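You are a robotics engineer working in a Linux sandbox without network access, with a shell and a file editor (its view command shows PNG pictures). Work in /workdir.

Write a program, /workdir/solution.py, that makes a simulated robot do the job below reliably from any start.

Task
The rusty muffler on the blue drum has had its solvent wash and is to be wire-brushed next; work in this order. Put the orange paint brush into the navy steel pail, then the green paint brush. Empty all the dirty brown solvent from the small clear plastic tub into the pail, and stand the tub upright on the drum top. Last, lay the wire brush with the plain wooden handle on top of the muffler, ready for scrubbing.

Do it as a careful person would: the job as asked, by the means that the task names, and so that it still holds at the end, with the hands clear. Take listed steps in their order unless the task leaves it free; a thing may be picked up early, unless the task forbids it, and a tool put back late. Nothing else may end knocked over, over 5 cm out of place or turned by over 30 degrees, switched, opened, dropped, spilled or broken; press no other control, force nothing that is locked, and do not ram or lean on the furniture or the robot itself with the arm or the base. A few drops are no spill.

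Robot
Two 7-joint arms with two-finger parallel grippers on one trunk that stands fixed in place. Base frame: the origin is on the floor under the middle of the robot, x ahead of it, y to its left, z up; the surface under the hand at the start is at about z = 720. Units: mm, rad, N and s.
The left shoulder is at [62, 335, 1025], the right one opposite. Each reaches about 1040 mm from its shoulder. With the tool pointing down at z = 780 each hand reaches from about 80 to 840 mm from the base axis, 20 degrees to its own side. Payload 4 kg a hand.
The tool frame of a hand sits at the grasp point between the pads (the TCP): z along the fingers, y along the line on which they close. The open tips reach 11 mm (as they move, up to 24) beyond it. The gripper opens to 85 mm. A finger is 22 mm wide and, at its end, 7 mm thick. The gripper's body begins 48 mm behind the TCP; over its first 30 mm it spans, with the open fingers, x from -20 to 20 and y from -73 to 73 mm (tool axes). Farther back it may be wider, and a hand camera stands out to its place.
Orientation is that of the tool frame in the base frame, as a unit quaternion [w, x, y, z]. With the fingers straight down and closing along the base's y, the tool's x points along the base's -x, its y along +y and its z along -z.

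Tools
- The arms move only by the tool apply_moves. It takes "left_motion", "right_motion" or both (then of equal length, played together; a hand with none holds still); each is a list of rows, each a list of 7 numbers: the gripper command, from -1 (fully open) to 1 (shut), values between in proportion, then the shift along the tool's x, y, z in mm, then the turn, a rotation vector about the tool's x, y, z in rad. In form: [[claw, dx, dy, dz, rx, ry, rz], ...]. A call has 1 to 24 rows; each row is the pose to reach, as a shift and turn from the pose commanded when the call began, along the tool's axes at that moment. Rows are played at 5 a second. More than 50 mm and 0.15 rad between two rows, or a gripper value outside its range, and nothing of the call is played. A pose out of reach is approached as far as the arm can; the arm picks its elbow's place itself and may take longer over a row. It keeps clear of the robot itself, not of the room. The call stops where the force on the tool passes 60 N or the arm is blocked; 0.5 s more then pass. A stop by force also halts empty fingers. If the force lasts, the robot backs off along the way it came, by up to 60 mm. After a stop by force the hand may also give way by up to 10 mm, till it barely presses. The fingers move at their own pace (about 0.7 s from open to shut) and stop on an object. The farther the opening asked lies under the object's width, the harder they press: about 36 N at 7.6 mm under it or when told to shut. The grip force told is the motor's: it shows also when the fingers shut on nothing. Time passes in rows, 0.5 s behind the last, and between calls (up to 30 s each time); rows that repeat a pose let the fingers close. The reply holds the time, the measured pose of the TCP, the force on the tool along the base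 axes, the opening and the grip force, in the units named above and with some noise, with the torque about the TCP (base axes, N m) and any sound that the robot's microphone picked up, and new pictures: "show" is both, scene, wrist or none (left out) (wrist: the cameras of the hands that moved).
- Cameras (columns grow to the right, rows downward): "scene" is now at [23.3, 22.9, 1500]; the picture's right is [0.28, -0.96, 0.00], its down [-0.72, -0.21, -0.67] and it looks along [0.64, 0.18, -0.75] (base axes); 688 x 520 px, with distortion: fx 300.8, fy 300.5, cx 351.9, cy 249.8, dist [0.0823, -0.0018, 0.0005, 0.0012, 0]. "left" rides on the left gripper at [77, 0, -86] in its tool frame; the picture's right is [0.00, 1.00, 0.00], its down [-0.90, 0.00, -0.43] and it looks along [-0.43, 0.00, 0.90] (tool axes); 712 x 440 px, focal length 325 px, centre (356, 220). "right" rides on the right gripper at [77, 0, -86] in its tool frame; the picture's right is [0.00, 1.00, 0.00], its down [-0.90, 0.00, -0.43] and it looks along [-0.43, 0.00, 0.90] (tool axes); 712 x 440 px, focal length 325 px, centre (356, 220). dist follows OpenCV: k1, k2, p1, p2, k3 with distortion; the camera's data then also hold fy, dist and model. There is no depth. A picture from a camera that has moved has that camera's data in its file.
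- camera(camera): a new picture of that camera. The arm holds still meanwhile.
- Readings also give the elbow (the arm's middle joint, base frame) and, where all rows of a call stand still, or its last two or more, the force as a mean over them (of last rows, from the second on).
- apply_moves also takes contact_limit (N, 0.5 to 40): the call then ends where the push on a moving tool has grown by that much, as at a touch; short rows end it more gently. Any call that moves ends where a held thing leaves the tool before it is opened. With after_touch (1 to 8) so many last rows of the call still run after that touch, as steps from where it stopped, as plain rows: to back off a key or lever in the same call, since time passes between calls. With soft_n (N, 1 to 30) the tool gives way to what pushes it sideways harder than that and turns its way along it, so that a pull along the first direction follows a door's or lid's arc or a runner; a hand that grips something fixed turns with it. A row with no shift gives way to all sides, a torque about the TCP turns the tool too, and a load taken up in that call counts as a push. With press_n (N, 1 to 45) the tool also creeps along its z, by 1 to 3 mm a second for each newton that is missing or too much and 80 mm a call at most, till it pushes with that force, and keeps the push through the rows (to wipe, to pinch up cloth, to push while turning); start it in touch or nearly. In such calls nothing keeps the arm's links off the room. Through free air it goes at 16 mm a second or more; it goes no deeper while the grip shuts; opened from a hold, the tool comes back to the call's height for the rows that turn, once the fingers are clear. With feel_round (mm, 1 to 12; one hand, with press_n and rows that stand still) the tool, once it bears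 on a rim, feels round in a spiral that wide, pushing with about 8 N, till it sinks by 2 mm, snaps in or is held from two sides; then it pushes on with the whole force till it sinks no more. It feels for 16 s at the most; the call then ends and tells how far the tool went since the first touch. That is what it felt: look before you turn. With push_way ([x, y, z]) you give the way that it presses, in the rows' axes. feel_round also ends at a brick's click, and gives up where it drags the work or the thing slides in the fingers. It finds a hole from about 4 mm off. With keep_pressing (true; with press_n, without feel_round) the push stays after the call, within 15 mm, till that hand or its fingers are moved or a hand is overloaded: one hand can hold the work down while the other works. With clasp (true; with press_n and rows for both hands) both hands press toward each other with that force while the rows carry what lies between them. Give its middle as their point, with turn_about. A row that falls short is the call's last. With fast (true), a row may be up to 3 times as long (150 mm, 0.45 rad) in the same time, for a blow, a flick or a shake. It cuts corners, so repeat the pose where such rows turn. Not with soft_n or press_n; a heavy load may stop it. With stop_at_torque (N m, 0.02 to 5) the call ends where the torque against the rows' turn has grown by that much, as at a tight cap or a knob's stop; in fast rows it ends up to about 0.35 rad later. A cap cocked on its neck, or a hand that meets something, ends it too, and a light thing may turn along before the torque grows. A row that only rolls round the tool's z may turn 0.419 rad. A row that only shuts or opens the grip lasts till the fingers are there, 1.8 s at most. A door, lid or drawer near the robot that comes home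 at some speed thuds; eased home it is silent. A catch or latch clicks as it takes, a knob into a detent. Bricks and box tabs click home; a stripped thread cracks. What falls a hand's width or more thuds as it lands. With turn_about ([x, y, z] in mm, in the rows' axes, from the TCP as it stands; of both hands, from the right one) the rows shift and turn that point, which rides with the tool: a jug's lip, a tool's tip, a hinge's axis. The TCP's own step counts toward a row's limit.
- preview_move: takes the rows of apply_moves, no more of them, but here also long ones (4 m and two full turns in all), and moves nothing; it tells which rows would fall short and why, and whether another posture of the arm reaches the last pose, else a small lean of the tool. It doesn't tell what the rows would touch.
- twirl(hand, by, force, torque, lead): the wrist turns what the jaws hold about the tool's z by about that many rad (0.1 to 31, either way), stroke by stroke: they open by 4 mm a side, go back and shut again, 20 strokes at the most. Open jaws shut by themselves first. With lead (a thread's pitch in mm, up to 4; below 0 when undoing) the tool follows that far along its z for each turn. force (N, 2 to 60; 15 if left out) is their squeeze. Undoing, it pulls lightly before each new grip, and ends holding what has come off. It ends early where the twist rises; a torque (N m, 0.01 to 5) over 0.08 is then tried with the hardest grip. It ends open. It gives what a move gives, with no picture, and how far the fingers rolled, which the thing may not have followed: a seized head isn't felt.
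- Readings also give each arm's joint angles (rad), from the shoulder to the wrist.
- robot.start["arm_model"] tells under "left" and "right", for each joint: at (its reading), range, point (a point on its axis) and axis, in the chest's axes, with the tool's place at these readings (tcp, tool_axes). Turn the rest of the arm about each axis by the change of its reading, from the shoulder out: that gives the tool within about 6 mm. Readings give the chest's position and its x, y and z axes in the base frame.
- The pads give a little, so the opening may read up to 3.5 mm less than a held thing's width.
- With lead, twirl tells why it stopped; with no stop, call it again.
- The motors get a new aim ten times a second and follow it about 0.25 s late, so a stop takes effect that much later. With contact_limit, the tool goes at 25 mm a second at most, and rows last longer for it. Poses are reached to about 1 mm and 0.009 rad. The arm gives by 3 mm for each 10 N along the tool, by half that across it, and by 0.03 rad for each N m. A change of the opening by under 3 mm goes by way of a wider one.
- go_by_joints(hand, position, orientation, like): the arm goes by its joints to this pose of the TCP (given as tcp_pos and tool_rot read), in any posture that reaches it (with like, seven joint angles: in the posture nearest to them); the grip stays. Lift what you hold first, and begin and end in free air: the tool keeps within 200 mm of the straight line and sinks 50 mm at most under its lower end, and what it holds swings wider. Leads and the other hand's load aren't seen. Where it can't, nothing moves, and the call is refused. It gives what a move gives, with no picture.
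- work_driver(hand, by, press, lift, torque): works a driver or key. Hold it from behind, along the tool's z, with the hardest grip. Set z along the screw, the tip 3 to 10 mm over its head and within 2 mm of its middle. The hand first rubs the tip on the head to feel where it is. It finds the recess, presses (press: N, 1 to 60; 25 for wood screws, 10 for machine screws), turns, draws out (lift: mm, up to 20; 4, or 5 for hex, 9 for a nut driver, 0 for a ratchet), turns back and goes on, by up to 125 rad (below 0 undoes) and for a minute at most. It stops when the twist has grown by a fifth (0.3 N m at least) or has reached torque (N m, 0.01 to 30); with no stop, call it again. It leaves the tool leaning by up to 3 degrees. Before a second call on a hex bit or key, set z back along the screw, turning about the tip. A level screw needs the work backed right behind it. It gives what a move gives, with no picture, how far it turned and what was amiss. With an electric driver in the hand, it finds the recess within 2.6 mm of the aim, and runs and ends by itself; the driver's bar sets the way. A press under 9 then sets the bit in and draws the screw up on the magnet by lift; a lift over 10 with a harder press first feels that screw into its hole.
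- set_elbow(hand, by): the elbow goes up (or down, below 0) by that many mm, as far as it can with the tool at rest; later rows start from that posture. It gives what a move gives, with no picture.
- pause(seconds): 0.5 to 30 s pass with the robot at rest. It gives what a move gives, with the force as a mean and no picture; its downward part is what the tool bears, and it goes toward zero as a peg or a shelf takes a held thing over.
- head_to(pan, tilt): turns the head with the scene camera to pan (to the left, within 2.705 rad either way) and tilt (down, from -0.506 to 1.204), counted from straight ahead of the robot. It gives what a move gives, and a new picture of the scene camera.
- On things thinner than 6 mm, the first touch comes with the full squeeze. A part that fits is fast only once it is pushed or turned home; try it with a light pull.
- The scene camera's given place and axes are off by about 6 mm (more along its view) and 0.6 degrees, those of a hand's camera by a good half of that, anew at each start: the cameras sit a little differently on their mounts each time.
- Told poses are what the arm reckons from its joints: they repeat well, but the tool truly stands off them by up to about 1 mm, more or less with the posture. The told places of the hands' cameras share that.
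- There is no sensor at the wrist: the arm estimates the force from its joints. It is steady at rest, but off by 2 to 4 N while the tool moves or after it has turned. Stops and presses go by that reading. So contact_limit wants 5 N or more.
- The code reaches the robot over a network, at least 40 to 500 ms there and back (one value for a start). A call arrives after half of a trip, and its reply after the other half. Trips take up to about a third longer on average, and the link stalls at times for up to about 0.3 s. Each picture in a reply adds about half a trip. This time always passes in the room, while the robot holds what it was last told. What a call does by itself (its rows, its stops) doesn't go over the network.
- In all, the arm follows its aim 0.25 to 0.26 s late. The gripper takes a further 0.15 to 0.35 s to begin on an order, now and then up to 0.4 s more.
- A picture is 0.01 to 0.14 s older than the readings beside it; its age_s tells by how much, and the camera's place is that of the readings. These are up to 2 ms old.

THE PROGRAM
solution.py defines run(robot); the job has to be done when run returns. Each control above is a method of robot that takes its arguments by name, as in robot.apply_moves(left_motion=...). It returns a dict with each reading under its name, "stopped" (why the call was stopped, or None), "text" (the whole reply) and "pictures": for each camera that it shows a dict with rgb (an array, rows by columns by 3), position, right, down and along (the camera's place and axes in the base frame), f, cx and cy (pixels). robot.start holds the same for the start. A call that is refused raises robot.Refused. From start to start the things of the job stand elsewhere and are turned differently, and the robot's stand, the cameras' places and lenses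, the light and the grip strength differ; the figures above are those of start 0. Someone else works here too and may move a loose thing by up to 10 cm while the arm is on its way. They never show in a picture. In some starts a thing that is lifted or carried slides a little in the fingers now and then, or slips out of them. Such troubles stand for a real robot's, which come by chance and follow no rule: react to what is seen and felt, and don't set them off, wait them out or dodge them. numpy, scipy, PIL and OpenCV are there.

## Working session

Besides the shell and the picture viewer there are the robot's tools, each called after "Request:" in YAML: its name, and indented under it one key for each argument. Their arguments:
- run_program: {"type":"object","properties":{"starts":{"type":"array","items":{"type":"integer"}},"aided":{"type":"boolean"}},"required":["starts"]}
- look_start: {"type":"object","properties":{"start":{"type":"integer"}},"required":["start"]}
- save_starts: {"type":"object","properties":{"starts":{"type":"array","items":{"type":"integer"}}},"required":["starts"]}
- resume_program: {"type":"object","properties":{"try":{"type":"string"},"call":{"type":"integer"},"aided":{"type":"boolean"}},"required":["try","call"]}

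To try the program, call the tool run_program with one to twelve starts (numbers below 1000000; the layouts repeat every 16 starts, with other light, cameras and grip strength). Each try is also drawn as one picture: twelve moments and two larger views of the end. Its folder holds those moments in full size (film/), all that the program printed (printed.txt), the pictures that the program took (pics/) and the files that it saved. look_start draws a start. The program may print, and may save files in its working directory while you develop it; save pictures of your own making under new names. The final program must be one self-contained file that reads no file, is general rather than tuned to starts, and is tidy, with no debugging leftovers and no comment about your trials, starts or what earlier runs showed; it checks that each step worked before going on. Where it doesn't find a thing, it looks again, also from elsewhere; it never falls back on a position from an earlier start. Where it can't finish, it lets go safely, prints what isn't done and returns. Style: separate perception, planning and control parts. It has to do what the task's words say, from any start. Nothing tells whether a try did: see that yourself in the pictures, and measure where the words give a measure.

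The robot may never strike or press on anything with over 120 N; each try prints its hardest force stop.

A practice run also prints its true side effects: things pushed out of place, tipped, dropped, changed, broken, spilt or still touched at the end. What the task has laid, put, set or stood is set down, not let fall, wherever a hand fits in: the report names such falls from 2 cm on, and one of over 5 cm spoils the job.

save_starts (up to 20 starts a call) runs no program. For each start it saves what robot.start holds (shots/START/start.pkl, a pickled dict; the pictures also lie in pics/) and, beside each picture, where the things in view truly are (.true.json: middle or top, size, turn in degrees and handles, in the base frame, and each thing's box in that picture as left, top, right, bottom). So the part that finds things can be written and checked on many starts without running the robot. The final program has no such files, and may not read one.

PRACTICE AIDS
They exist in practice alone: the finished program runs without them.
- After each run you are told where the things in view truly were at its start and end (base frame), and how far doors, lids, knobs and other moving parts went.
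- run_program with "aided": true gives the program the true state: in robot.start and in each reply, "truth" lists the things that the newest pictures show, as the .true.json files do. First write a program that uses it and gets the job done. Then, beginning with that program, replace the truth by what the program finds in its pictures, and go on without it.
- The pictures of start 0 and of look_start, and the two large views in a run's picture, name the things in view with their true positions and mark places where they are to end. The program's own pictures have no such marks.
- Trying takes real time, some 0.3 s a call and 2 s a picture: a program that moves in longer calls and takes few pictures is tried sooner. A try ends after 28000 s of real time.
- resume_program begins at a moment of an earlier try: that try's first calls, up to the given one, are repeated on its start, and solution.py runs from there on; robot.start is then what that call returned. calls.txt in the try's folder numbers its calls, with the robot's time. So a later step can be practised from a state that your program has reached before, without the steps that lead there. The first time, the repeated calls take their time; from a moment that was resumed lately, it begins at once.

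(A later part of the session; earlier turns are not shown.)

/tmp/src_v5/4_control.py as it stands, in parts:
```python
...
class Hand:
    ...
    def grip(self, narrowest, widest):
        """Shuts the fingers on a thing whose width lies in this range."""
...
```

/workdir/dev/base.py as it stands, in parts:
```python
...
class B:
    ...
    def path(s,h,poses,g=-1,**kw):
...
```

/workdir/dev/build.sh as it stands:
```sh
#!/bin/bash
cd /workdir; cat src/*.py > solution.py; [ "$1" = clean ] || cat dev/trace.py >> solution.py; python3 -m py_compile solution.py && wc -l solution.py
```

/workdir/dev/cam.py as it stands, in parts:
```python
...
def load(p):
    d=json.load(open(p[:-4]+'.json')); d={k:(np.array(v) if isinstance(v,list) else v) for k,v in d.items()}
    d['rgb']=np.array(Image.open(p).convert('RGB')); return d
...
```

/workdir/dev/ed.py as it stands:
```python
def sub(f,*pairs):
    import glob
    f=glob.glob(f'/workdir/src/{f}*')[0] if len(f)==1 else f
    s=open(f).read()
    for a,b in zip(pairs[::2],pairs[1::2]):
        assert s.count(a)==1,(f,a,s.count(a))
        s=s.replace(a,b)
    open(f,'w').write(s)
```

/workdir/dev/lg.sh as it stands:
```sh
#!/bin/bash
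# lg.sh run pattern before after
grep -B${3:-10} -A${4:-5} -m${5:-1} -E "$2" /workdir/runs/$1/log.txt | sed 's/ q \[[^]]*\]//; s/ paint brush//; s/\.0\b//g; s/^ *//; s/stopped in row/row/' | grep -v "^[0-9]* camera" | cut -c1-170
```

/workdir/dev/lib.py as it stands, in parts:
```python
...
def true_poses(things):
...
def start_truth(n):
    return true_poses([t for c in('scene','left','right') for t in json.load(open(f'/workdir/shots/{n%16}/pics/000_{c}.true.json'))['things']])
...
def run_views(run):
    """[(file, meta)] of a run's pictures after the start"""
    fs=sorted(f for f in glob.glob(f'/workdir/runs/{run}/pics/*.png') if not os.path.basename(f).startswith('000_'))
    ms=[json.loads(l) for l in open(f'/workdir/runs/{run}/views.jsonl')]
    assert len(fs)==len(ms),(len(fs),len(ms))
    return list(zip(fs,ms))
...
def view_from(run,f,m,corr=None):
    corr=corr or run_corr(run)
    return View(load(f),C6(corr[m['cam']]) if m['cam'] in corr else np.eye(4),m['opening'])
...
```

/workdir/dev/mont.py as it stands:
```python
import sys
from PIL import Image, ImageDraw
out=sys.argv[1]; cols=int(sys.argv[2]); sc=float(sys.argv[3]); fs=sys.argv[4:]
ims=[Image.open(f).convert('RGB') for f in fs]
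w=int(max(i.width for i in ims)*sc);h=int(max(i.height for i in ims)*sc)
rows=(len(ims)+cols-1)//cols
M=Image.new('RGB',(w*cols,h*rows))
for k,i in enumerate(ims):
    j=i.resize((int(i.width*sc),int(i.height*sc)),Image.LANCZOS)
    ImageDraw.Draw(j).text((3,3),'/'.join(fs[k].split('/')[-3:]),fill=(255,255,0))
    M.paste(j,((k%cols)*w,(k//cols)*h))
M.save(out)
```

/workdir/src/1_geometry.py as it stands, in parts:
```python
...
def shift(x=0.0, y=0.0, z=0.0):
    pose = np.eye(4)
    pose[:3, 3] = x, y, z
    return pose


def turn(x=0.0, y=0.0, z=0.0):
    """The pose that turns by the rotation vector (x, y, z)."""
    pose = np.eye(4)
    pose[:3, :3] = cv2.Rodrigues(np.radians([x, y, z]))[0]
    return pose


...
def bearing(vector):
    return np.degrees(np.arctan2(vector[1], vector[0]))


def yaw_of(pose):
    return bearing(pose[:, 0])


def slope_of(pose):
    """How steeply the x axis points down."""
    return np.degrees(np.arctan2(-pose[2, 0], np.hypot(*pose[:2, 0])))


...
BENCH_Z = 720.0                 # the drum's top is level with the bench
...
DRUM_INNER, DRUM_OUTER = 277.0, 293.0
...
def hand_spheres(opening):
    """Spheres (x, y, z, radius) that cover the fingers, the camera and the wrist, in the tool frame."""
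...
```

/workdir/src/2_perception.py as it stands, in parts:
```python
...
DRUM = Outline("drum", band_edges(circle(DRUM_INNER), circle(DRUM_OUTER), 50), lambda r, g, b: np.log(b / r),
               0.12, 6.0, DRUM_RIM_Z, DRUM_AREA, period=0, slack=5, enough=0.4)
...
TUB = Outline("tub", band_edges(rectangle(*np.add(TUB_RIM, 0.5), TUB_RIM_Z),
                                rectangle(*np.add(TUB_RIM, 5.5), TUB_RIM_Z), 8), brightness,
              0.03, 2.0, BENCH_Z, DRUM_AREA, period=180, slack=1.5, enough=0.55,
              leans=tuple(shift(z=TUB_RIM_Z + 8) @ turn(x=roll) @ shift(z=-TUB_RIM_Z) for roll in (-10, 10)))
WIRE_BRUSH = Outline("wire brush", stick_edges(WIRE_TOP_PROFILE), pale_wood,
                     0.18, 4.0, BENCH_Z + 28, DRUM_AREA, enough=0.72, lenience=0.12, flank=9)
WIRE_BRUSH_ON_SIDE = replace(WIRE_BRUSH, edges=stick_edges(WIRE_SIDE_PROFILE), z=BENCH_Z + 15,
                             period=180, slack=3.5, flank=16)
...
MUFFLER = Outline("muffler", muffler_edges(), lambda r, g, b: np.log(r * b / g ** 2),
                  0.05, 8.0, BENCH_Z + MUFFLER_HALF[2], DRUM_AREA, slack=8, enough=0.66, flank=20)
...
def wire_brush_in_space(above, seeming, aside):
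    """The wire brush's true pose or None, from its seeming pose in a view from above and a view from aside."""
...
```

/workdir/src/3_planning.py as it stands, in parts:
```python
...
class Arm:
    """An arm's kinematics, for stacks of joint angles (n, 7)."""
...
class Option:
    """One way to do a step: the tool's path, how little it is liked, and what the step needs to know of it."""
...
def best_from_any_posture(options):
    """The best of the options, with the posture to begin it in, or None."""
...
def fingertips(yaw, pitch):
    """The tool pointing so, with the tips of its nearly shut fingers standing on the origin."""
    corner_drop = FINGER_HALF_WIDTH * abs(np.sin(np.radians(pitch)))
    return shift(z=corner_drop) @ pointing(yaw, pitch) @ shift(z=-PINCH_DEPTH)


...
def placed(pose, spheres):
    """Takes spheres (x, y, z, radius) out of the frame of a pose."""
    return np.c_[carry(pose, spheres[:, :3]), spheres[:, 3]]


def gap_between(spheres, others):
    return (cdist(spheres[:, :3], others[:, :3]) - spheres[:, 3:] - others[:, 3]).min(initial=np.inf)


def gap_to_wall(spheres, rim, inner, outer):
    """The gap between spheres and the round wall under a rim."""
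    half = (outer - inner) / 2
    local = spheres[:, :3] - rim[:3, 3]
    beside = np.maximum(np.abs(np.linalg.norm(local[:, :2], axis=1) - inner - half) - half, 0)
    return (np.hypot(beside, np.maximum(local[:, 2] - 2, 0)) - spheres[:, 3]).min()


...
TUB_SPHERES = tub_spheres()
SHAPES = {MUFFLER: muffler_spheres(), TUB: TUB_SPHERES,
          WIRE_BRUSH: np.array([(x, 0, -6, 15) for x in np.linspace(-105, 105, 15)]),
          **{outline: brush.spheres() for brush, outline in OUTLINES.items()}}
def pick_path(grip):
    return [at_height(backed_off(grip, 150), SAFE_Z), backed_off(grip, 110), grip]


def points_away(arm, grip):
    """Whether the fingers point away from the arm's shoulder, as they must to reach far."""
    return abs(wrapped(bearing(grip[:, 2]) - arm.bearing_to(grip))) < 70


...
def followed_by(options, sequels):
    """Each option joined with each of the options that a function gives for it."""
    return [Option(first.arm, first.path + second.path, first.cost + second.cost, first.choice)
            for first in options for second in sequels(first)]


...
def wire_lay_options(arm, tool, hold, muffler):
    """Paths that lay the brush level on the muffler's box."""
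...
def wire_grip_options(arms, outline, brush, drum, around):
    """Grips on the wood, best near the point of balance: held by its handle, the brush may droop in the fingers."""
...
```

```bash
cd /workdir; for s in 9028 9039; do echo == $s; dev/lg.sh 067_start$s "DROP" 1 14 2 | tail -32; done
```

```text
== 9028
> cheapest 25 right cost 0.00+0.45 end [864.7 133.3 809.9 yaw 32.8 slope -45] 0.0s
DROP [847. 112. 855.] [-16.   2. -13.]
38 102.1 R M19 [846.2, 111.5, 852.8] op 27.6 f [0.2, 1.3, -0.1] 
T wooden wire brush [825, 98, 837] 22 16 [796, 877]   in hand [-30, 0, -1]
39 104 R M2 [846.5, 111.4, 853.1] op 70 f [0.7, -0.1, 1.5] 
T wooden wire brush [820, 100, 804] 14 1 [783, 824]   in hand [-51, -12, 22]
40 105.4 R M3 [846.5, 111.4, 853.2] op 70 f [0.3, -0.4, 1.9] 
!! SETBACK dropped on purpose
> cheapest 4 None 0.0s
41 106.8 R M7 [845.9, 111, 865] op 70 f [-0.4, 1.1, -1] 
!! SETBACK the right arm fell short
> cheapest 4 None 0.0s
42 108.8 R M7 [844.3, 109.6, 890.7] op 70 f [0.7, 1.4, 1.2] 
!! SETBACK the right arm fell short
real 187
== 9039
> cheapest 25 right cost 0.00+0.06 end [866.3 85.5 809.9 yaw 32.5 slope -45] 0.0s
DROP [806.  14. 855.] [-11.   6.  -8.]
38 98.2 R M15 [805.9, 14.2, 854.4] op 27.5 f [0.4, -1.8, -1.3] 
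T wooden wire brush [784, -4, 840] 37 13 [797, 883]   in hand [-32, 0, -4]
39 100.2 R M2 [805.9, 14.4, 854.9] op 70.4 f [-0.3, -1.2, -0.4] 
T wooden wire brush [705, -65, 738] 35 1 [719, 757] 
40 101.5 R M3 [805.9, 14.4, 854.8] op 70.4 f [-0.2, -1.4, -0.1] 
T wooden wire brush [706, -66, 738] 36 0 [720, 756] 
!! SETBACK dropped on purpose
> cheapest 4 right cost 0.00+0.03 end [805.9 14.4 1030 yaw 40.6 slope -33] 0.0s
41 103.4 R M6 [806.3, 13, 1029.9] op 70.4 f [0.6, -1.7, -0.5] 
> cheapest 40 right cost 0.50+0.00 end [756.1 28.5 1005.9 yaw 27.6 slope -30] 0.0s
42 105.6 R J [756.3, 28.9, 1030.1] op 70.4 f [2.5, -1.1, 0.5] 
43 106.8 R M2 [755.6, 28, 1005.8] op 70.4 f [0.4, -0.4, 1.4] 
44 108.3 R M2 [755.6, 28, 1005.9] op 85.1 f [0.3, -0.6, 1.4] 
--
> cheapest 25 right cost 0.00+0.33 end [856.1 71.7 809.9 yaw 45.5 slope -45] 0.0s
DROP [842.  58. 855.] [-9.  9. 10.]
68 149 R M14 [840.4, 57.8, 854.1] op 27.2 f [-1.5, -0.9, -2.3] 
T wooden wire brush [835, 50, 836] 54 13 [791, 881]   in hand [-18, 0, 10]
69 151 R M2 [840.3, 57.8, 854.4] op 70.4 f [-1.4, 0.8, -1.4] 
T wooden wire brush [835, 42, 804] 58 1 [783, 824]   in hand [-41, 6, 34]
70 152.4 R M3 [840.3, 57.8, 854.5] op 70.4 f [-1.3, 0.7, -1.1] 
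!! SETBACK dropped on purpose
> cheapest 4 None 0.0s
71 153.6 R M7 [839.7, 57.6, 864.8] op 70 f [-0.3, 0.6, -2] 
!! SETBACK the right arm fell short
> cheapest 4 None 0.0s
72 155.8 R M7 [837.9, 56.9, 892.1] op 70.4 f [0.5, -1.2, 0.2] 
!! SETBACK the right arm fell short
real 286
```

```bash
cd /workdir; for s in 9035 9038; do echo == $s; dev/lg.sh 067_start$s "DROP" 0 22 2 | tail -24; ls runs/067_start$s/pics | tail -8 | tr '\n' ' '; done
```

```text
== 9035
46 118.9 R M2 [753, 28.4, 1029.5] op 85.1 f [-0.5, 1.2, -1] 
47 119.9 R J [751.5, 29.2, 1030.6] op 85.1 f [0.3, 0.6, -1] 
48 121 R M2 [752.4, 28.2, 1004.9] op 85.1 f [0.2, -0.3, 0.5] 
--
DROP [811.  46. 847.] [5. 6. 1.]
198 350.5 L M7 [810.7, 46.1, 846.9] op 28.9 f [0.8, -2.2, -2.2] 
T wooden wire brush [742, 20, 808] 22 15 [762, 854]   in hand [-72, 1, -41]
199 352.3 L M2 [810.9, 45.8, 846.4] op 70.5 f [0.8, -2, -1.1] 
T wooden wire brush [739, 22, 776] 22 23 [714, 839]   in hand [-100, 1, -26]
200 353.6 L M3 [810.9, 45.8, 846.4] op 70.5 f [0.7, -2.1, -1] 
!! SETBACK dropped on purpose
> cheapest 4 left cost 0.00+0.02 end [810.9 45.8 1030 yaw 13.6 slope -57.1] 0.0s
201 355.8 L M7 [811.2, 46.3, 1030.7] op 70.5 f [1.5, -0.3, -1.4] 
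> cheapest 45 left cost 0.50+0.00 end [740.4 60 1005.9 yaw 13.1 slope -30] 0.0s
202 359.7 L J [740.5, 60.1, 1030.5] op 70.5 f [0.7, -1.5, -3.6] 
203 360.9 L M2 [740.2, 59.8, 1006] op 70.5 f [0.2, -1.7, -2.1] 
204 362.4 L M2 [740.2, 60.1, 1005.3] op 85.1 f [0.2, -1.5, -1.9] 
> locate muffler [871.8 91 754.5 yaw 22.7 slope -0] 0.77/0.95 0.1s
> locate wire brush None 0.22/1.00 0.1s
> locate wire brush None 0.20/1.00 0.1s
> locate wire brush None 0.30/1.00 0.1s
> cheapest 4 left cost 0.00+0.00 end [740.2 60.1 1030 yaw 13.4 slope -30.1] 0.0s
206 364.4 L M2 [740.1, 59.7, 1030.6] op 85.1 f [1.5, -1.3, -3.6] 
real 628
222_left.json 222_left.png 224_left.json 224_left.png 228_left.json 228_left.png 238_left.json 238_left.png == 9038
47 108.2 R J [757, 29.1, 1029.9] op 85.1 f [-0.3, 0.2, -2.4] 
--
DROP [785. -91. 854.] [-6.  2.  8.]
71 148.5 R M11 [786, -90.7, 853.3] op 13.9 f [-2.9, -1.4, -1.4] 
T wooden wire brush [797, -13, 829] 74 90 [791, 868]   in hand [45, -11, 68]
72 150.4 R M2 [786, -91, 854] op 70.3 f [-3.1, -1.5, 1.3] 
T wooden wire brush [760, -21, 761] 96 93 [714, 807] 
T rusty muffler [869, 136, 767] -66 0 [720, 814] 
73 151.6 R M3 [786, -91, 853.9] op 70.3 f [-3.1, -0.9, 0.8] 
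!! SETBACK dropped on purpose
> cheapest 4 right cost 0.30+0.02 end [729.1 -110.2 1030 yaw 74 slope -39.3] 0.0s
74 153.6 R M7 [729.1, -109.9, 1030.6] op 70.3 f [0.2, 0.1, 0.4] 
> cheapest 36 right cost 0.50+0.00 end [757.1 29.5 1005.9 yaw 27.7 slope -30] 0.0s
75 158.3 R J [757.1, 29.5, 1030.1] op 70.3 f [0.8, -1, 3.3] 
76 159.3 R M2 [757, 29.2, 1005.3] op 70.3 f [-3.9, -1.8, 1.7] 
77 160.6 R M2 [756.8, 29.3, 1005.5] op 85.1 f [-3.3, -2, 2.1] 
> locate muffler [873.1 89.9 754.5 yaw 24.2 slope -0] 0.79/0.95 0.1s
> locate wire brush None 0.12/1.00 0.1s
> locate wire brush None 0.14/1.00 0.1s
> locate wire brush None 0.03/1.00 0.1s
> cheapest 45 right cost 0.50+0.00 end [756.5 28.8 1005.9 yaw 27.7 slope -30] 0.0s
> cheapest 4 right cost 0.00+0.00 end [756.8 29.3 1030 yaw 27.3 slope -29.9] 0.0s
79 162.3 R M2 [756.9, 29.5, 1030.1] op 85.1 f [-2.6, -1.1, 2.8] 
80 163.1 R J [756.1, 28.3, 1030.3] op 85.1 f [-2.6, -1.4, 2.6] 
179_right.json 179_right.png 184_right.json 184_right.png 186_right.json 186_right.png 190_right.json 190_right.png 
```

```bash
cd /workdir; cat runs/067_start9035/printed.txt | head -20; dev/lg.sh 067_start9035 "DROP" 0 5 1; dev/lg.sh 067_start9035 "disagree" 26 0 1;  cat runs/067_start9038/printed.txt | head -12
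```

```text
DROP [814.  28. 855.]
Trying again: dropped on purpose.
Trying again: the wire brush isn't where it was.
Trying again: the looks at the wire brush disagree.
Trying again: the looks at the wire brush disagree.
Trying again: the looks at the wire brush disagree.
Trying again: the looks at the wire brush disagree.
Trying again: the looks at the wire brush disagree.
DROP [811.  46. 847.]
Trying again: dropped on purpose.
FAILED dropped on purpose
DROP [814.  28. 855.] [ 9.  6. -2.]
38 105 R M13 [813.6, 29.1, 855.1] op 27.6 f [0.9, 1.9, -1.4] 
T wooden wire brush [794, 16, 835] 41 10 [812, 857]   in hand [-31, 1, -3]
39 106.8 R M2 [813.6, 28.9, 855.2] op 70.5 f [0.5, 1.8, -1] 
T wooden wire brush [750, 16, 772] 19 29 [698, 847]   in hand [-102, -17, 21]
40 108.2 R M3 [813.6, 28.9, 855.1] op 70.5 f [0.6, 1.5, -0.8] 
> locate wire brush None 0.28/1.00 0.1s
> locate wire brush [838 48.2 803.5 yaw 20.4 slope -0] 0.85/1.00 0.1s
> cheapest 1 right cost 0.00+0.14 end [692.2 75.8 1012 yaw 38.6 slope -24.8] 0.0s
82 184.8 R M5 [692.8, 76.2, 1011.3] op 85.1 f [-0.7, 0.1, 0.1] 
> locate wire brush None 0.48/1.00 0.1s
> locate wire brush None 0.29/1.00 0.1s
> locate wire brush [844.9 33.6 803.5 yaw 7.1 slope -0] 0.78/1.00 0.1s
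> cheapest 1 right cost 0.00+0.01 end [702.6 47.9 1020.7 yaw 34.9 slope -27] 0.0s
84 186.9 R M2 [702.2, 48.4, 1021.4] op 85.1 f [-0.4, 0.2, 1.3] 
> locate wire brush None 0.55/1.00 0.1s
> locate wire brush None 0.29/1.00 0.1s
> locate wire brush [842 38.3 803.5 yaw 11.4 slope -0] 0.85/1.00 0.1s
> cheapest 1 right cost 0.00+0.03 end [745.2 -66.6 1012.5 yaw 16.9 slope -30.2] 0.0s
86 189.8 R M7 [745.8, -67.3, 1012.2] op 85.1 f [-1.2, -1.2, 0.3] 
> locate wire brush None 0.46/1.00 0.1s
> locate wire brush None 0.28/1.00 0.1s
> locate wire brush [835 58.2 803.5 yaw 28.8 slope -0] 0.85/1.00 0.1s
> cheapest 1 right cost 0.00+0.01 end [755.1 -93.2 1000 yaw 12.4 slope -29.4] 0.0s
88 191.8 R M2 [754.6, -92.6, 999.8] op 85.1 f [-0.5, -1.1, -0.8] 
> locate wire brush None 0.45/1.00 0.1s
> locate wire brush None 0.32/1.00 0.1s
> locate wire brush [833.7 64.1 803.5 yaw 33.6 slope -0] 0.87/1.00 0.1s
!! SETBACK the looks at the wire brush disagree
DROP [751. -52. 855.]
Trying again: dropped on purpose.
DROP [785. -91. 854.]
Trying again: dropped on purpose.
Trying again: no hand can take it to the muffler.
Trying again: no hand can take it to the muffler.
Trying again: no hand can take it to the muffler.
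Trying again: no hand can take it to the muffler.
Trying again: no hand can take it to the muffler.
Trying again: no hand can take it to the muffler.
FAILED no hand can take it to the muffler
```

```bash
cd /workdir; dev/lg.sh 067_start9038 "no hand can take" 14 0 1; python3 dev/mont.py /tmp/m.png 2 1 runs/067_start9038/pics/184_right.png runs/067_start9038/pics/186_right.png
```

```text
83 166.5 R M2 [756.4, 29.3, 1029.5] op 85.1 f [-3.2, 1.4, 2.8] 
84 168.4 R J [715.9, -46.3, 1029.5] op 85.1 f [-4.1, -0.9, 0.6] 
85 169.3 R M2 [716, -44.8, 1000.8] op 85.1 f [-2, -0.8, 3.3] 
> locate wire brush None 0.29/1.00 0.1s
> locate wire brush [772.2 -18.4 753.3 yaw 95.3 slope -1.4] 0.95/1.00 0.1s
> locate wire brush None 0.42/1.00 0.1s
> cheapest 1 right cost 0.00+0.24 end [620.5 -52.5 955.6 yaw 27.5 slope -37.4] 0.0s
87 171.6 R M5 [620.5, -53, 955.4] op 85.1 f [0, 0, 0.9] 
> locate wire brush None 0.40/1.00 0.1s
> locate wire brush [777.7 -19 753.3 yaw 87.6 slope -1.3] 0.64/1.00 0.1s
> locate wire brush None 0.37/1.00 0.1s
> cheapest 0 None 0.0s
!! SETBACK no hand can take it to the muffler
```

View /tmp/m.png

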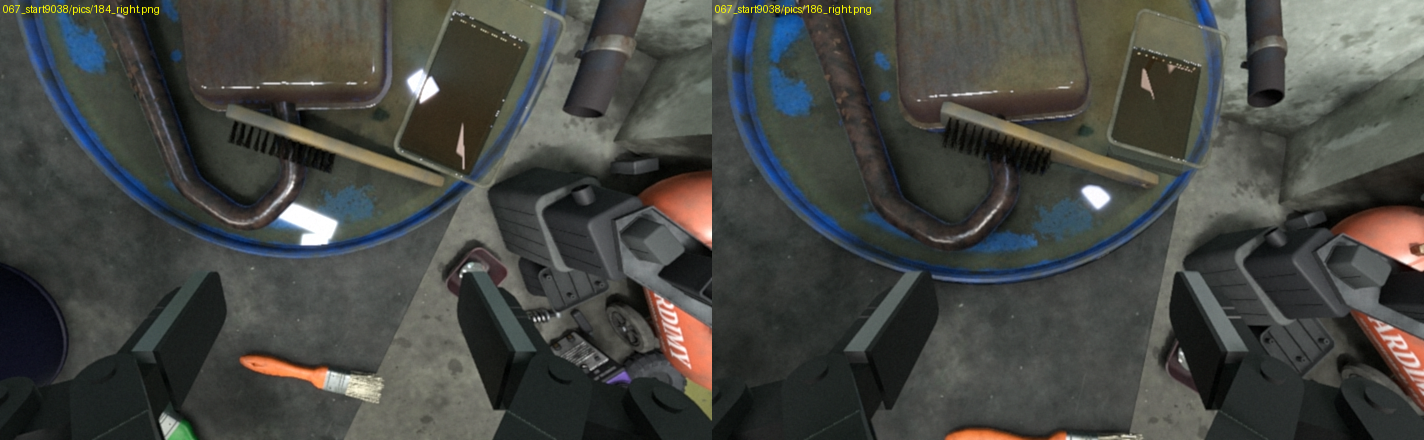

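```bash
cd /workdir; grep -h "cheapest [0-9]\{3,\}" runs/067_start90{28,30,31,32}/log.txt | head -12; sed -n 1,60p dev/lib.py
```

```text
   > cheapest 100 right cost 0.00+0.01 end [651.1 -85.5 994.9 yaw 22.9 slope -15.0] 0.0s
   > cheapest 12375 right cost 0.22+0.49 end [864.7 133.4 809.9 yaw 32.4 slope -45.0] 2.3s
import glob,json,pickle,time,sys
from cam import load
exec(''.join(open(f).read() for f in sorted(glob.glob('/workdir/src/*.py'))))
np.set_printoptions(precision=1,suppress=True,linewidth=170)
def true_poses(things):
    o={}
    for t in things:
        x,y,z=t['centre'];n=t['name'];T=shift(x,y,0)@turn(z=t['yaw'])
        if 'orange' in n:o[OUTLINES[ORANGE]]=T@shift(-13.5,0,z)
        if 'green' in n:o[OUTLINES[GREEN]]=T@shift(-6,0,z)
        if 'pail' in n:o[PAIL]=shift(x,y,PAIL_RIM_Z)
        if 'tub' in n:o[SOLVENT]=o[TUB]=T@turn(z=90)@shift(z=z-29)
        if 'wire' in n:o[WIRE_BRUSH]=T@shift(z=z+10)
        if 'muff' in n:o[MUFFLER]=T@turn(z=66)@shift(4,-47,754.5)@turn(z=24);o[DRUM]=shift(x+31,y-36,DRUM_RIM_Z)
    return o
def start_truth(n):
    return true_poses([t for c in('scene','left','right') for t in json.load(open(f'/workdir/shots/{n%16}/pics/000_{c}.true.json'))['things']])
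def err(o,p,t):
    if p is None: return 'None'
    d=inverse(t)@p
    return f"({d[0,3]:.1f},{d[1,3]:.1f},{wrapped(yaw_of(d),o.period) if o.period else 0:.1f})"
def draw(v,items,mask=True):
    im=v.rgb.copy()
    if mask: cv2.drawContours(im,cv2.findContours(v.free,cv2.RETR_LIST,cv2.CHAIN_APPROX_NONE)[0],-1,(255,0,255),1)
    for o,p in items:
        if p is not None:
            for u,w in v.pixels(carry(p,o.edges[:,:3])): cv2.circle(im,(int(u*16),int(w*16)),16,(255,0,0) if o is not OUTLINES[ORANGE] else (0,255,255),-1,cv2.LINE_AA,4)
    return im
import os,re
def run_views(run):
    """[(file, meta)] of a run's pictures after the start"""
    fs=sorted(f for f in glob.glob(f'/workdir/runs/{run}/pics/*.png') if not os.path.basename(f).startswith('000_'))
    ms=[json.loads(l) for l in open(f'/workdir/runs/{run}/views.jsonl')]
    assert len(fs)==len(ms),(len(fs),len(ms))
    return list(zip(fs,ms))
def run_corr(run):
    c=[json.loads(m) for m in re.findall(r'mount_correction (\[.*\])',open(f'/workdir/runs/{run}/log.txt').read())]
    return dict(zip(('left','right'),c))
def C6(c): return shift(*c[:3])@turn(*c[3:6])
def view_from(run,f,m,corr=None):
    corr=corr or run_corr(run)
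    return View(load(f),C6(corr[m['cam']]) if m['cam'] in corr else np.eye(4),m['opening'])
def sheet(ims,cols,path,sc=1.0):
    h=max(i.shape[0] for i in ims);w=max(i.shape[1] for i in ims)
    M=np.zeros((h*((len(ims)+cols-1)//cols),w*cols,3),np.uint8)
    for k,i in enumerate(ims): M[k//cols*h:k//cols*h+i.shape[0],k%cols*w:k%cols*w+i.shape[1]]=i
    cv2.imwrite(path,cv2.resize(M,None,fx=sc,fy=sc,interpolation=cv2.INTER_AREA if sc<1 else cv2.INTER_CUBIC)[...,::-1])grep: runs/067_start9030/log.txt: No such file or directory
grep: runs/067_start9031/log.txt: No such file or directory
grep: runs/067_start9032/log.txt: No such file or directory
```

```bash
cd /workdir; python3 - <<'E'
import sys; sys.path.insert(0,'dev')
from ed import sub
sub('3','''            options += [Option(arm, pick_path(brush @ hold.approach), cost, hold) for arm in arms
                        if points_away(arm, brush @ hold.approach)]
''','''            options += [Option(arm, pick_path(grip), cost + 4 * (not points_away(arm, grip)), hold) for arm in arms]
''','''        hand = placed(brush @ hold.approach, hand_spheres(hold.opening))
''','''        grip = brush @ hold.approach
        hand = placed(grip, hand_spheres(hold.opening))
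''')
sub('2','abs(slope_of(pose)) < 30','abs(slope_of(pose)) < 40')
sub('4','''        """Goes up till the fingers are over the pail's rim, and on to the safe height."""
''','''        """Goes up over the pail's rim, straight unless the arm is stretched, and on to the safe height."""
''','''            options = [Option(self.arm, [up, shift(*inward * back, lift) @ self.pose], abs(back) / 200)
                       for back in (60, 0, 120, -60)]
''','''            options = [Option(self.arm, [shift(*inward * slant) @ up, shift(*inward * back, lift) @ self.pose],
                              slant / 10 + abs(back) / 200)
                       for slant, back in ((0, 60), (0, 0), (0, 120), (0, -60), (50, 160))]
''')
E
cat > dev/t60.py <<'E'
import sys; sys.path.insert(0,'/workdir/dev')
exec(open('/workdir/dev/lib.py').read())
st=pickle.load(open(f'/workdir/shots/{9038%16}/start.pkl','rb'))
arms=[Arm(st,s) for s in('left','right')]
T=start_truth(9038)
muf=shift(873.1,89.9,754.5)@turn(z=24.2)
around=np.vstack([placed(muf,SHAPES[MUFFLER]),placed(T[TUB],TUB_SPHERES)])
for sl in (-15,-10,0):
    brush=shift(771,-19,762)@turn(z=95.3)@turn(y=sl)
    t=time.time()
    g=wire_grip_options(arms,WIRE_BRUSH_ON_SIDE,brush,T[DRUM],around)
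    o=best_from_any_posture(followed_by(g,lambda grip: wire_lay_options(grip.arm,grip.path[-1],grip.choice,muf)))
    print(sl,len(g),o and (o.arm.side,o.cost,o.path[2][:3,3],bearing(o.path[2][:,2])),time.time()-t)
for n in range(16):
    T=start_truth(n); t=time.time()
    around=np.vstack([placed(T[MUFFLER],SHAPES[MUFFLER]),placed(T[TUB],TUB_SPHERES)])
    g=wire_grip_options(arms,WIRE_BRUSH,T[WIRE_BRUSH],T[DRUM],around)
    o=best_from_any_posture(followed_by(g,lambda grip: wire_lay_options(grip.arm,grip.path[-1],grip.choice,T[MUFFLER])))
    print(n,len(g),o and (o.arm.side,round(o.cost,2),points_away(o.arm,o.path[2])),round(time.time()-t,1))
E
python3 dev/t60.py
```

```text
-15 40 ('left', np.float64(6.705725359426538), array([773.7, -47.9, 760.8]), np.float64(-66.45411134899838)) 0.7212827205657959
-10 60 ('left', np.float64(6.909529344374643), array([773.7, -47.9, 763.4]), np.float64(-68.72746116450604)) 1.156261682510376
0 82 ('left', np.float64(5.582560288875267), array([773.6, -47.3, 768.4]), np.float64(-84.70000000000002)) 1.441821575164795
0 330 ('right', np.float64(1.26), np.True_) 6.7
1 330 ('right', np.float64(0.69), np.True_) 7.1
2 330 ('right', np.float64(0.64), np.True_) 6.6
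3 330 ('right', np.float64(0.69), np.True_) 6.5
4 330 ('right', np.float64(0.69), np.True_) 6.3
5 330 ('right', np.float64(1.26), np.True_) 5.9
6 330 ('right', np.float64(1.26), np.True_) 6.0
7 330 ('right', np.float64(0.69), np.True_) 6.5
8 330 ('right', np.float64(0.69), np.True_) 6.3
9 330 ('right', np.float64(1.26), np.True_) 5.7
10 330 ('right', np.float64(1.26), np.True_) 5.9
11 328 ('right', np.float64(0.69), np.True_) 6.5
12 330 ('right', np.float64(0.69), np.True_) 6.5
13 328 ('right', np.float64(0.69), np.True_) 6.1
14 328 ('right', np.float64(0.69), np.True_) 6.2
15 328 ('right', np.float64(0.69), np.True_) 6.2
```

```bash
cd /workdir; grep -n "points_away" src/*.py; grep -n "slant" src/4_control.py; grep -n "< 40 else" src/2_perception.py; tail -30 dev/trace.py; ls runs | tail -3
```

```text
src/3_planning.py:223:def points_away(arm, grip):
src/3_planning.py:456:        if gap > -5 and points_away(arm, grip):
src/3_planning.py:544:            options += [Option(arm, pick_path(grip), cost + 4 * (not points_away(arm, grip)), hold) for arm in arms]
122:            options = [Option(self.arm, [shift(*inward * slant) @ up, shift(*inward * back, lift) @ self.pose],
123:                              slant / 10 + abs(back) / 200)
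124:                       for slant, back in ((0, 60), (0, 0), (0, 120), (0, -60), (50, 160))]
265:    return pose if 0 < pose[2, 3] - BENCH_Z < 120 and abs(slope_of(pose)) < 40 else None
                    for h in('left','right'):
                        d=np.array(t['centre'])-s.last[h+'_tcp_pos']
                        if np.linalg.norm(d)<110: ex='  in hand '+str(Rotation.from_quat(np.roll(s.last[h+'_tool_rot'],-1)).inv().apply(d).round().astype(int).tolist())
                    _L('      T',t['name'],*v,ex)
                _S['truth'][t['name']]=v
            for c,p in (r.get('pictures') or {}).items():
                print(_json.dumps({'call':_S['n'],'cam':c,'pos':list(map(float,p['position'])),'opening':s.last.get(c+'_opening'),'tcp':s.last.get(c+'_tcp_pos'),'rot':s.last.get(c+'_tool_rot'),'truth':r.get('truth'),'where':[x.name for x in _tb.extract_stack() if 'solution' in x.filename][2:-1]}),file=_vw)
            return r
        return f
def _wrap(name,show):
    g=globals(); o=g[name]
    def w(*a,**k):
        t=_time.process_time(); r=o(*a,**k); _L('   >',name,show(a,r),f'{_time.process_time()-t:.1f}s'); return r
    g[name]=w
def _q(v,o,p):
    if p is None: return ''
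    f=fit(v,o,p); return f' {f[2]:.2f}/{f[1]:.2f}'
_wrap('locate',lambda a,r:a[1].name+' '+_P(r)+_q(a[0],a[1],r if r is not None else (a[2] if len(a)>2 else None)))
_wrap('mount_correction',lambda a,r:'None' if r is None else _json.dumps(np.r_[r[:3,3],np.degrees(Rotation.from_matrix(r[:3,:3]).as_rotvec())].round(3).tolist()))
_wrap('cheapest',lambda a,r:f'{len(a[0])} '+('None' if r is None else f'{r.arm.side} cost {r.cost:.2f}+{r.arm.path_costs([r.joints],np.array([r.path]))[0]:.2f} end {_P(r.path[-1])}'))
for _n in ('heading_in_pail','held_pose','solvent_left'):
    if _n in globals(): _wrap(_n,lambda a,r:_P(r) if isinstance(r,np.ndarray) else str(r))
_si=Setback.__init__
def _si2(s,*a): _L('   !! SETBACK',*a); _si(s,*a)
Setback.__init__=_si2
_run=run
def run(robot):
    t=_time.time()
    try: _run(_R(robot))
    finally: _L('real',round(_time.time()-t))
067_start9039
067_start9040
067_start9041
```

```bash
cd /workdir; cat > dev/t61.py <<'E'
import sys; sys.path.insert(0,'/workdir/dev')
exec(open('/workdir/dev/lib.py').read())
st=pickle.load(open(f'/workdir/shots/{9038%16}/start.pkl','rb'))
arms=[Arm(st,s) for s in('left','right')]
T=start_truth(9038)
muf=shift(873.1,89.9,754.5)@turn(z=24.2)
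run='067_start9038'
vs={m['call']:(f,m) for f,m in run_views(run)}
a,b=(view_from(run,*vs[k]) for k in (86,88))
tr=true_poses(vs[86][1]['truth'])
around=np.vstack([placed(muf,SHAPES[MUFFLER]),placed(tr[TUB],TUB_SPHERES)])
first=shift(772.2,-18.4,753.3)@turn(z=95.3)@turn(y=-1.4)
brush=wire_brush_in_space(a,first,b)
print(brush[:3,3],yaw_of(brush),slope_of(brush))
g=wire_grip_options(arms,WIRE_BRUSH_ON_SIDE,brush,T[DRUM],around)
o=best_from_any_posture(followed_by(g,lambda grip: wire_lay_options(grip.arm,grip.path[-1],grip.choice,muf)))
print(len(g),o and (o.arm.side,o.cost,o.path[2][:3,3],bearing(o.path[2][:,2])))
for along,yaw,pitch in product((-15,-45,-70),(0,180),(45,35,20)):
    room_below=(brush@shift(x=along))[2,3]-BENCH_Z-3
    grasp=shift(along,0,-np.clip(room_below,10,18))@fingertips(yaw,pitch)
    print(along,yaw,pitch,[[round(x) for x in (gap_between(h,placed(muf,SHAPES[MUFFLER])),gap_between(h,placed(tr[TUB],TUB_SPHERES)),gap_to_wall(h,T[DRUM],DRUM_INNER,DRUM_OUTER))] for op in (56,40) for h in [placed(brush@grasp,hand_spheres(op))]])
E
python3 dev/t61.py; grep -n "locate tub\|locate drum" runs/067_start9038/log.txt | head
```

```text
[771.9 -18.7 765.3] 95.70750215849493 -17.594122064129515
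18 None
-15 0 45 [[12, -12, 27], [17, -10, 28]]
-15 0 35 [[11, -14, 39], [17, -11, 40]]
-15 0 20 [[9, -6, 53], [15, -5, 55]]
-15 180 45 [[2, 32, 69], [9, 31, 74]]
-15 180 35 [[3, 30, 68], [11, 29, 73]]
-15 180 20 [[4, 26, 66], [11, 25, 71]]
-45 0 45 [[34, -19, 16], [37, -19, 16]]
-45 0 35 [[32, -8, 24], [36, -14, 26]]
-45 0 20 [[29, -8, 35], [33, -12, 38]]
-45 180 45 [[5, 4, 50], [7, 1, 54]]
-45 180 35 [[10, 2, 49], [14, -1, 53]]
-45 180 20 [[19, -1, 46], [23, -4, 51]]
-70 0 45 [[55, -29, 6], [57, -29, 6]]
-70 0 35 [[53, -15, 12], [55, -15, 13]]
-70 0 20 [[50, 1, 18], [53, -4, 22]]
-70 180 45 [[8, -8, 33], [10, -8, 37]]
-70 180 35 [[19, -12, 31], [20, -10, 36]]
-70 180 20 [[33, -8, 29], [35, -6, 33]]
1:   > locate drum [880.9 87.4 733.0 yaw -0.0 slope -0.0] 0.70/1.00 0.0s
43:   > locate drum [903.7 100.1 733.0 yaw -0.0 slope -0.0] 0.45/0.58 0.0s
46:   > locate tub [877.4 -114.3 720.0 yaw 1.6 slope -0.0] 0.76/1.00 0.4s
47:   > locate tub [877.4 -114.3 720.0 yaw 1.6 slope -0.0] 0.77/1.00 0.1s
107:   > locate tub [877.5 -114.8 720.0 yaw 1.5 slope -0.0] 0.64/0.74 0.2s
181:   > locate tub [877.4 -115.0 720.0 yaw 1.5 slope -0.0] 0.62/0.74 0.1s
219:   > locate tub [877.7 -114.9 720.0 yaw 1.5 slope -0.0] 0.65/0.74 0.2s
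257:   > locate tub [877.6 -114.8 720.0 yaw 1.4 slope -0.0] 0.64/0.74 0.2s
295:   > locate tub [877.5 -114.8 720.0 yaw 1.4 slope -0.0] 0.64/0.74 0.1s
333:   > locate tub [877.9 -114.7 720.0 yaw 1.5 slope -0.0] 0.64/0.74 0.1s
```

```bash
cd /workdir; dev/build.sh clean; awk 'length>120' solution.py; grep -nE "open\(|_L\(|truth|practice|DROP|pickle|import" solution.py; python3 - <<'E'
import ast,re,collections
src=open('/workdir/solution.py').read()
t=ast.parse(src)
names=set()
for n in ast.walk(t):
    if isinstance(n,(ast.FunctionDef,ast.ClassDef)): names.add(n.name)
    if isinstance(n,ast.Name) and isinstance(n.ctx,ast.Store): names.add(n.id)
    if isinstance(n,ast.Attribute) and isinstance(n.ctx,ast.Store): names.add(n.attr)
    if isinstance(n,ast.alias): names.add((n.asname or n.name))
c=collections.Counter(re.findall(r'\w+',src))
print('used once:',[n for n in names if c[n]<2])
E
python3 -m pyflakes solution.py 2>&1 | head; cp solution.py dev/clean_v7.py
```

```text
1631 solution.py
6:from contextlib import suppress
7:from dataclasses import dataclass, field, replace
8:from functools import partial
9:from itertools import combinations, islice, product
11:import cv2
12:import numpy as np
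13:from scipy.ndimage import map_coordinates
14:from scipy.optimize import least_squares
15:from scipy.spatial.distance import cdist
16:from scipy.spatial.transform import Rotation
used once: ['run']
python3.13: No module named pyflakes
```

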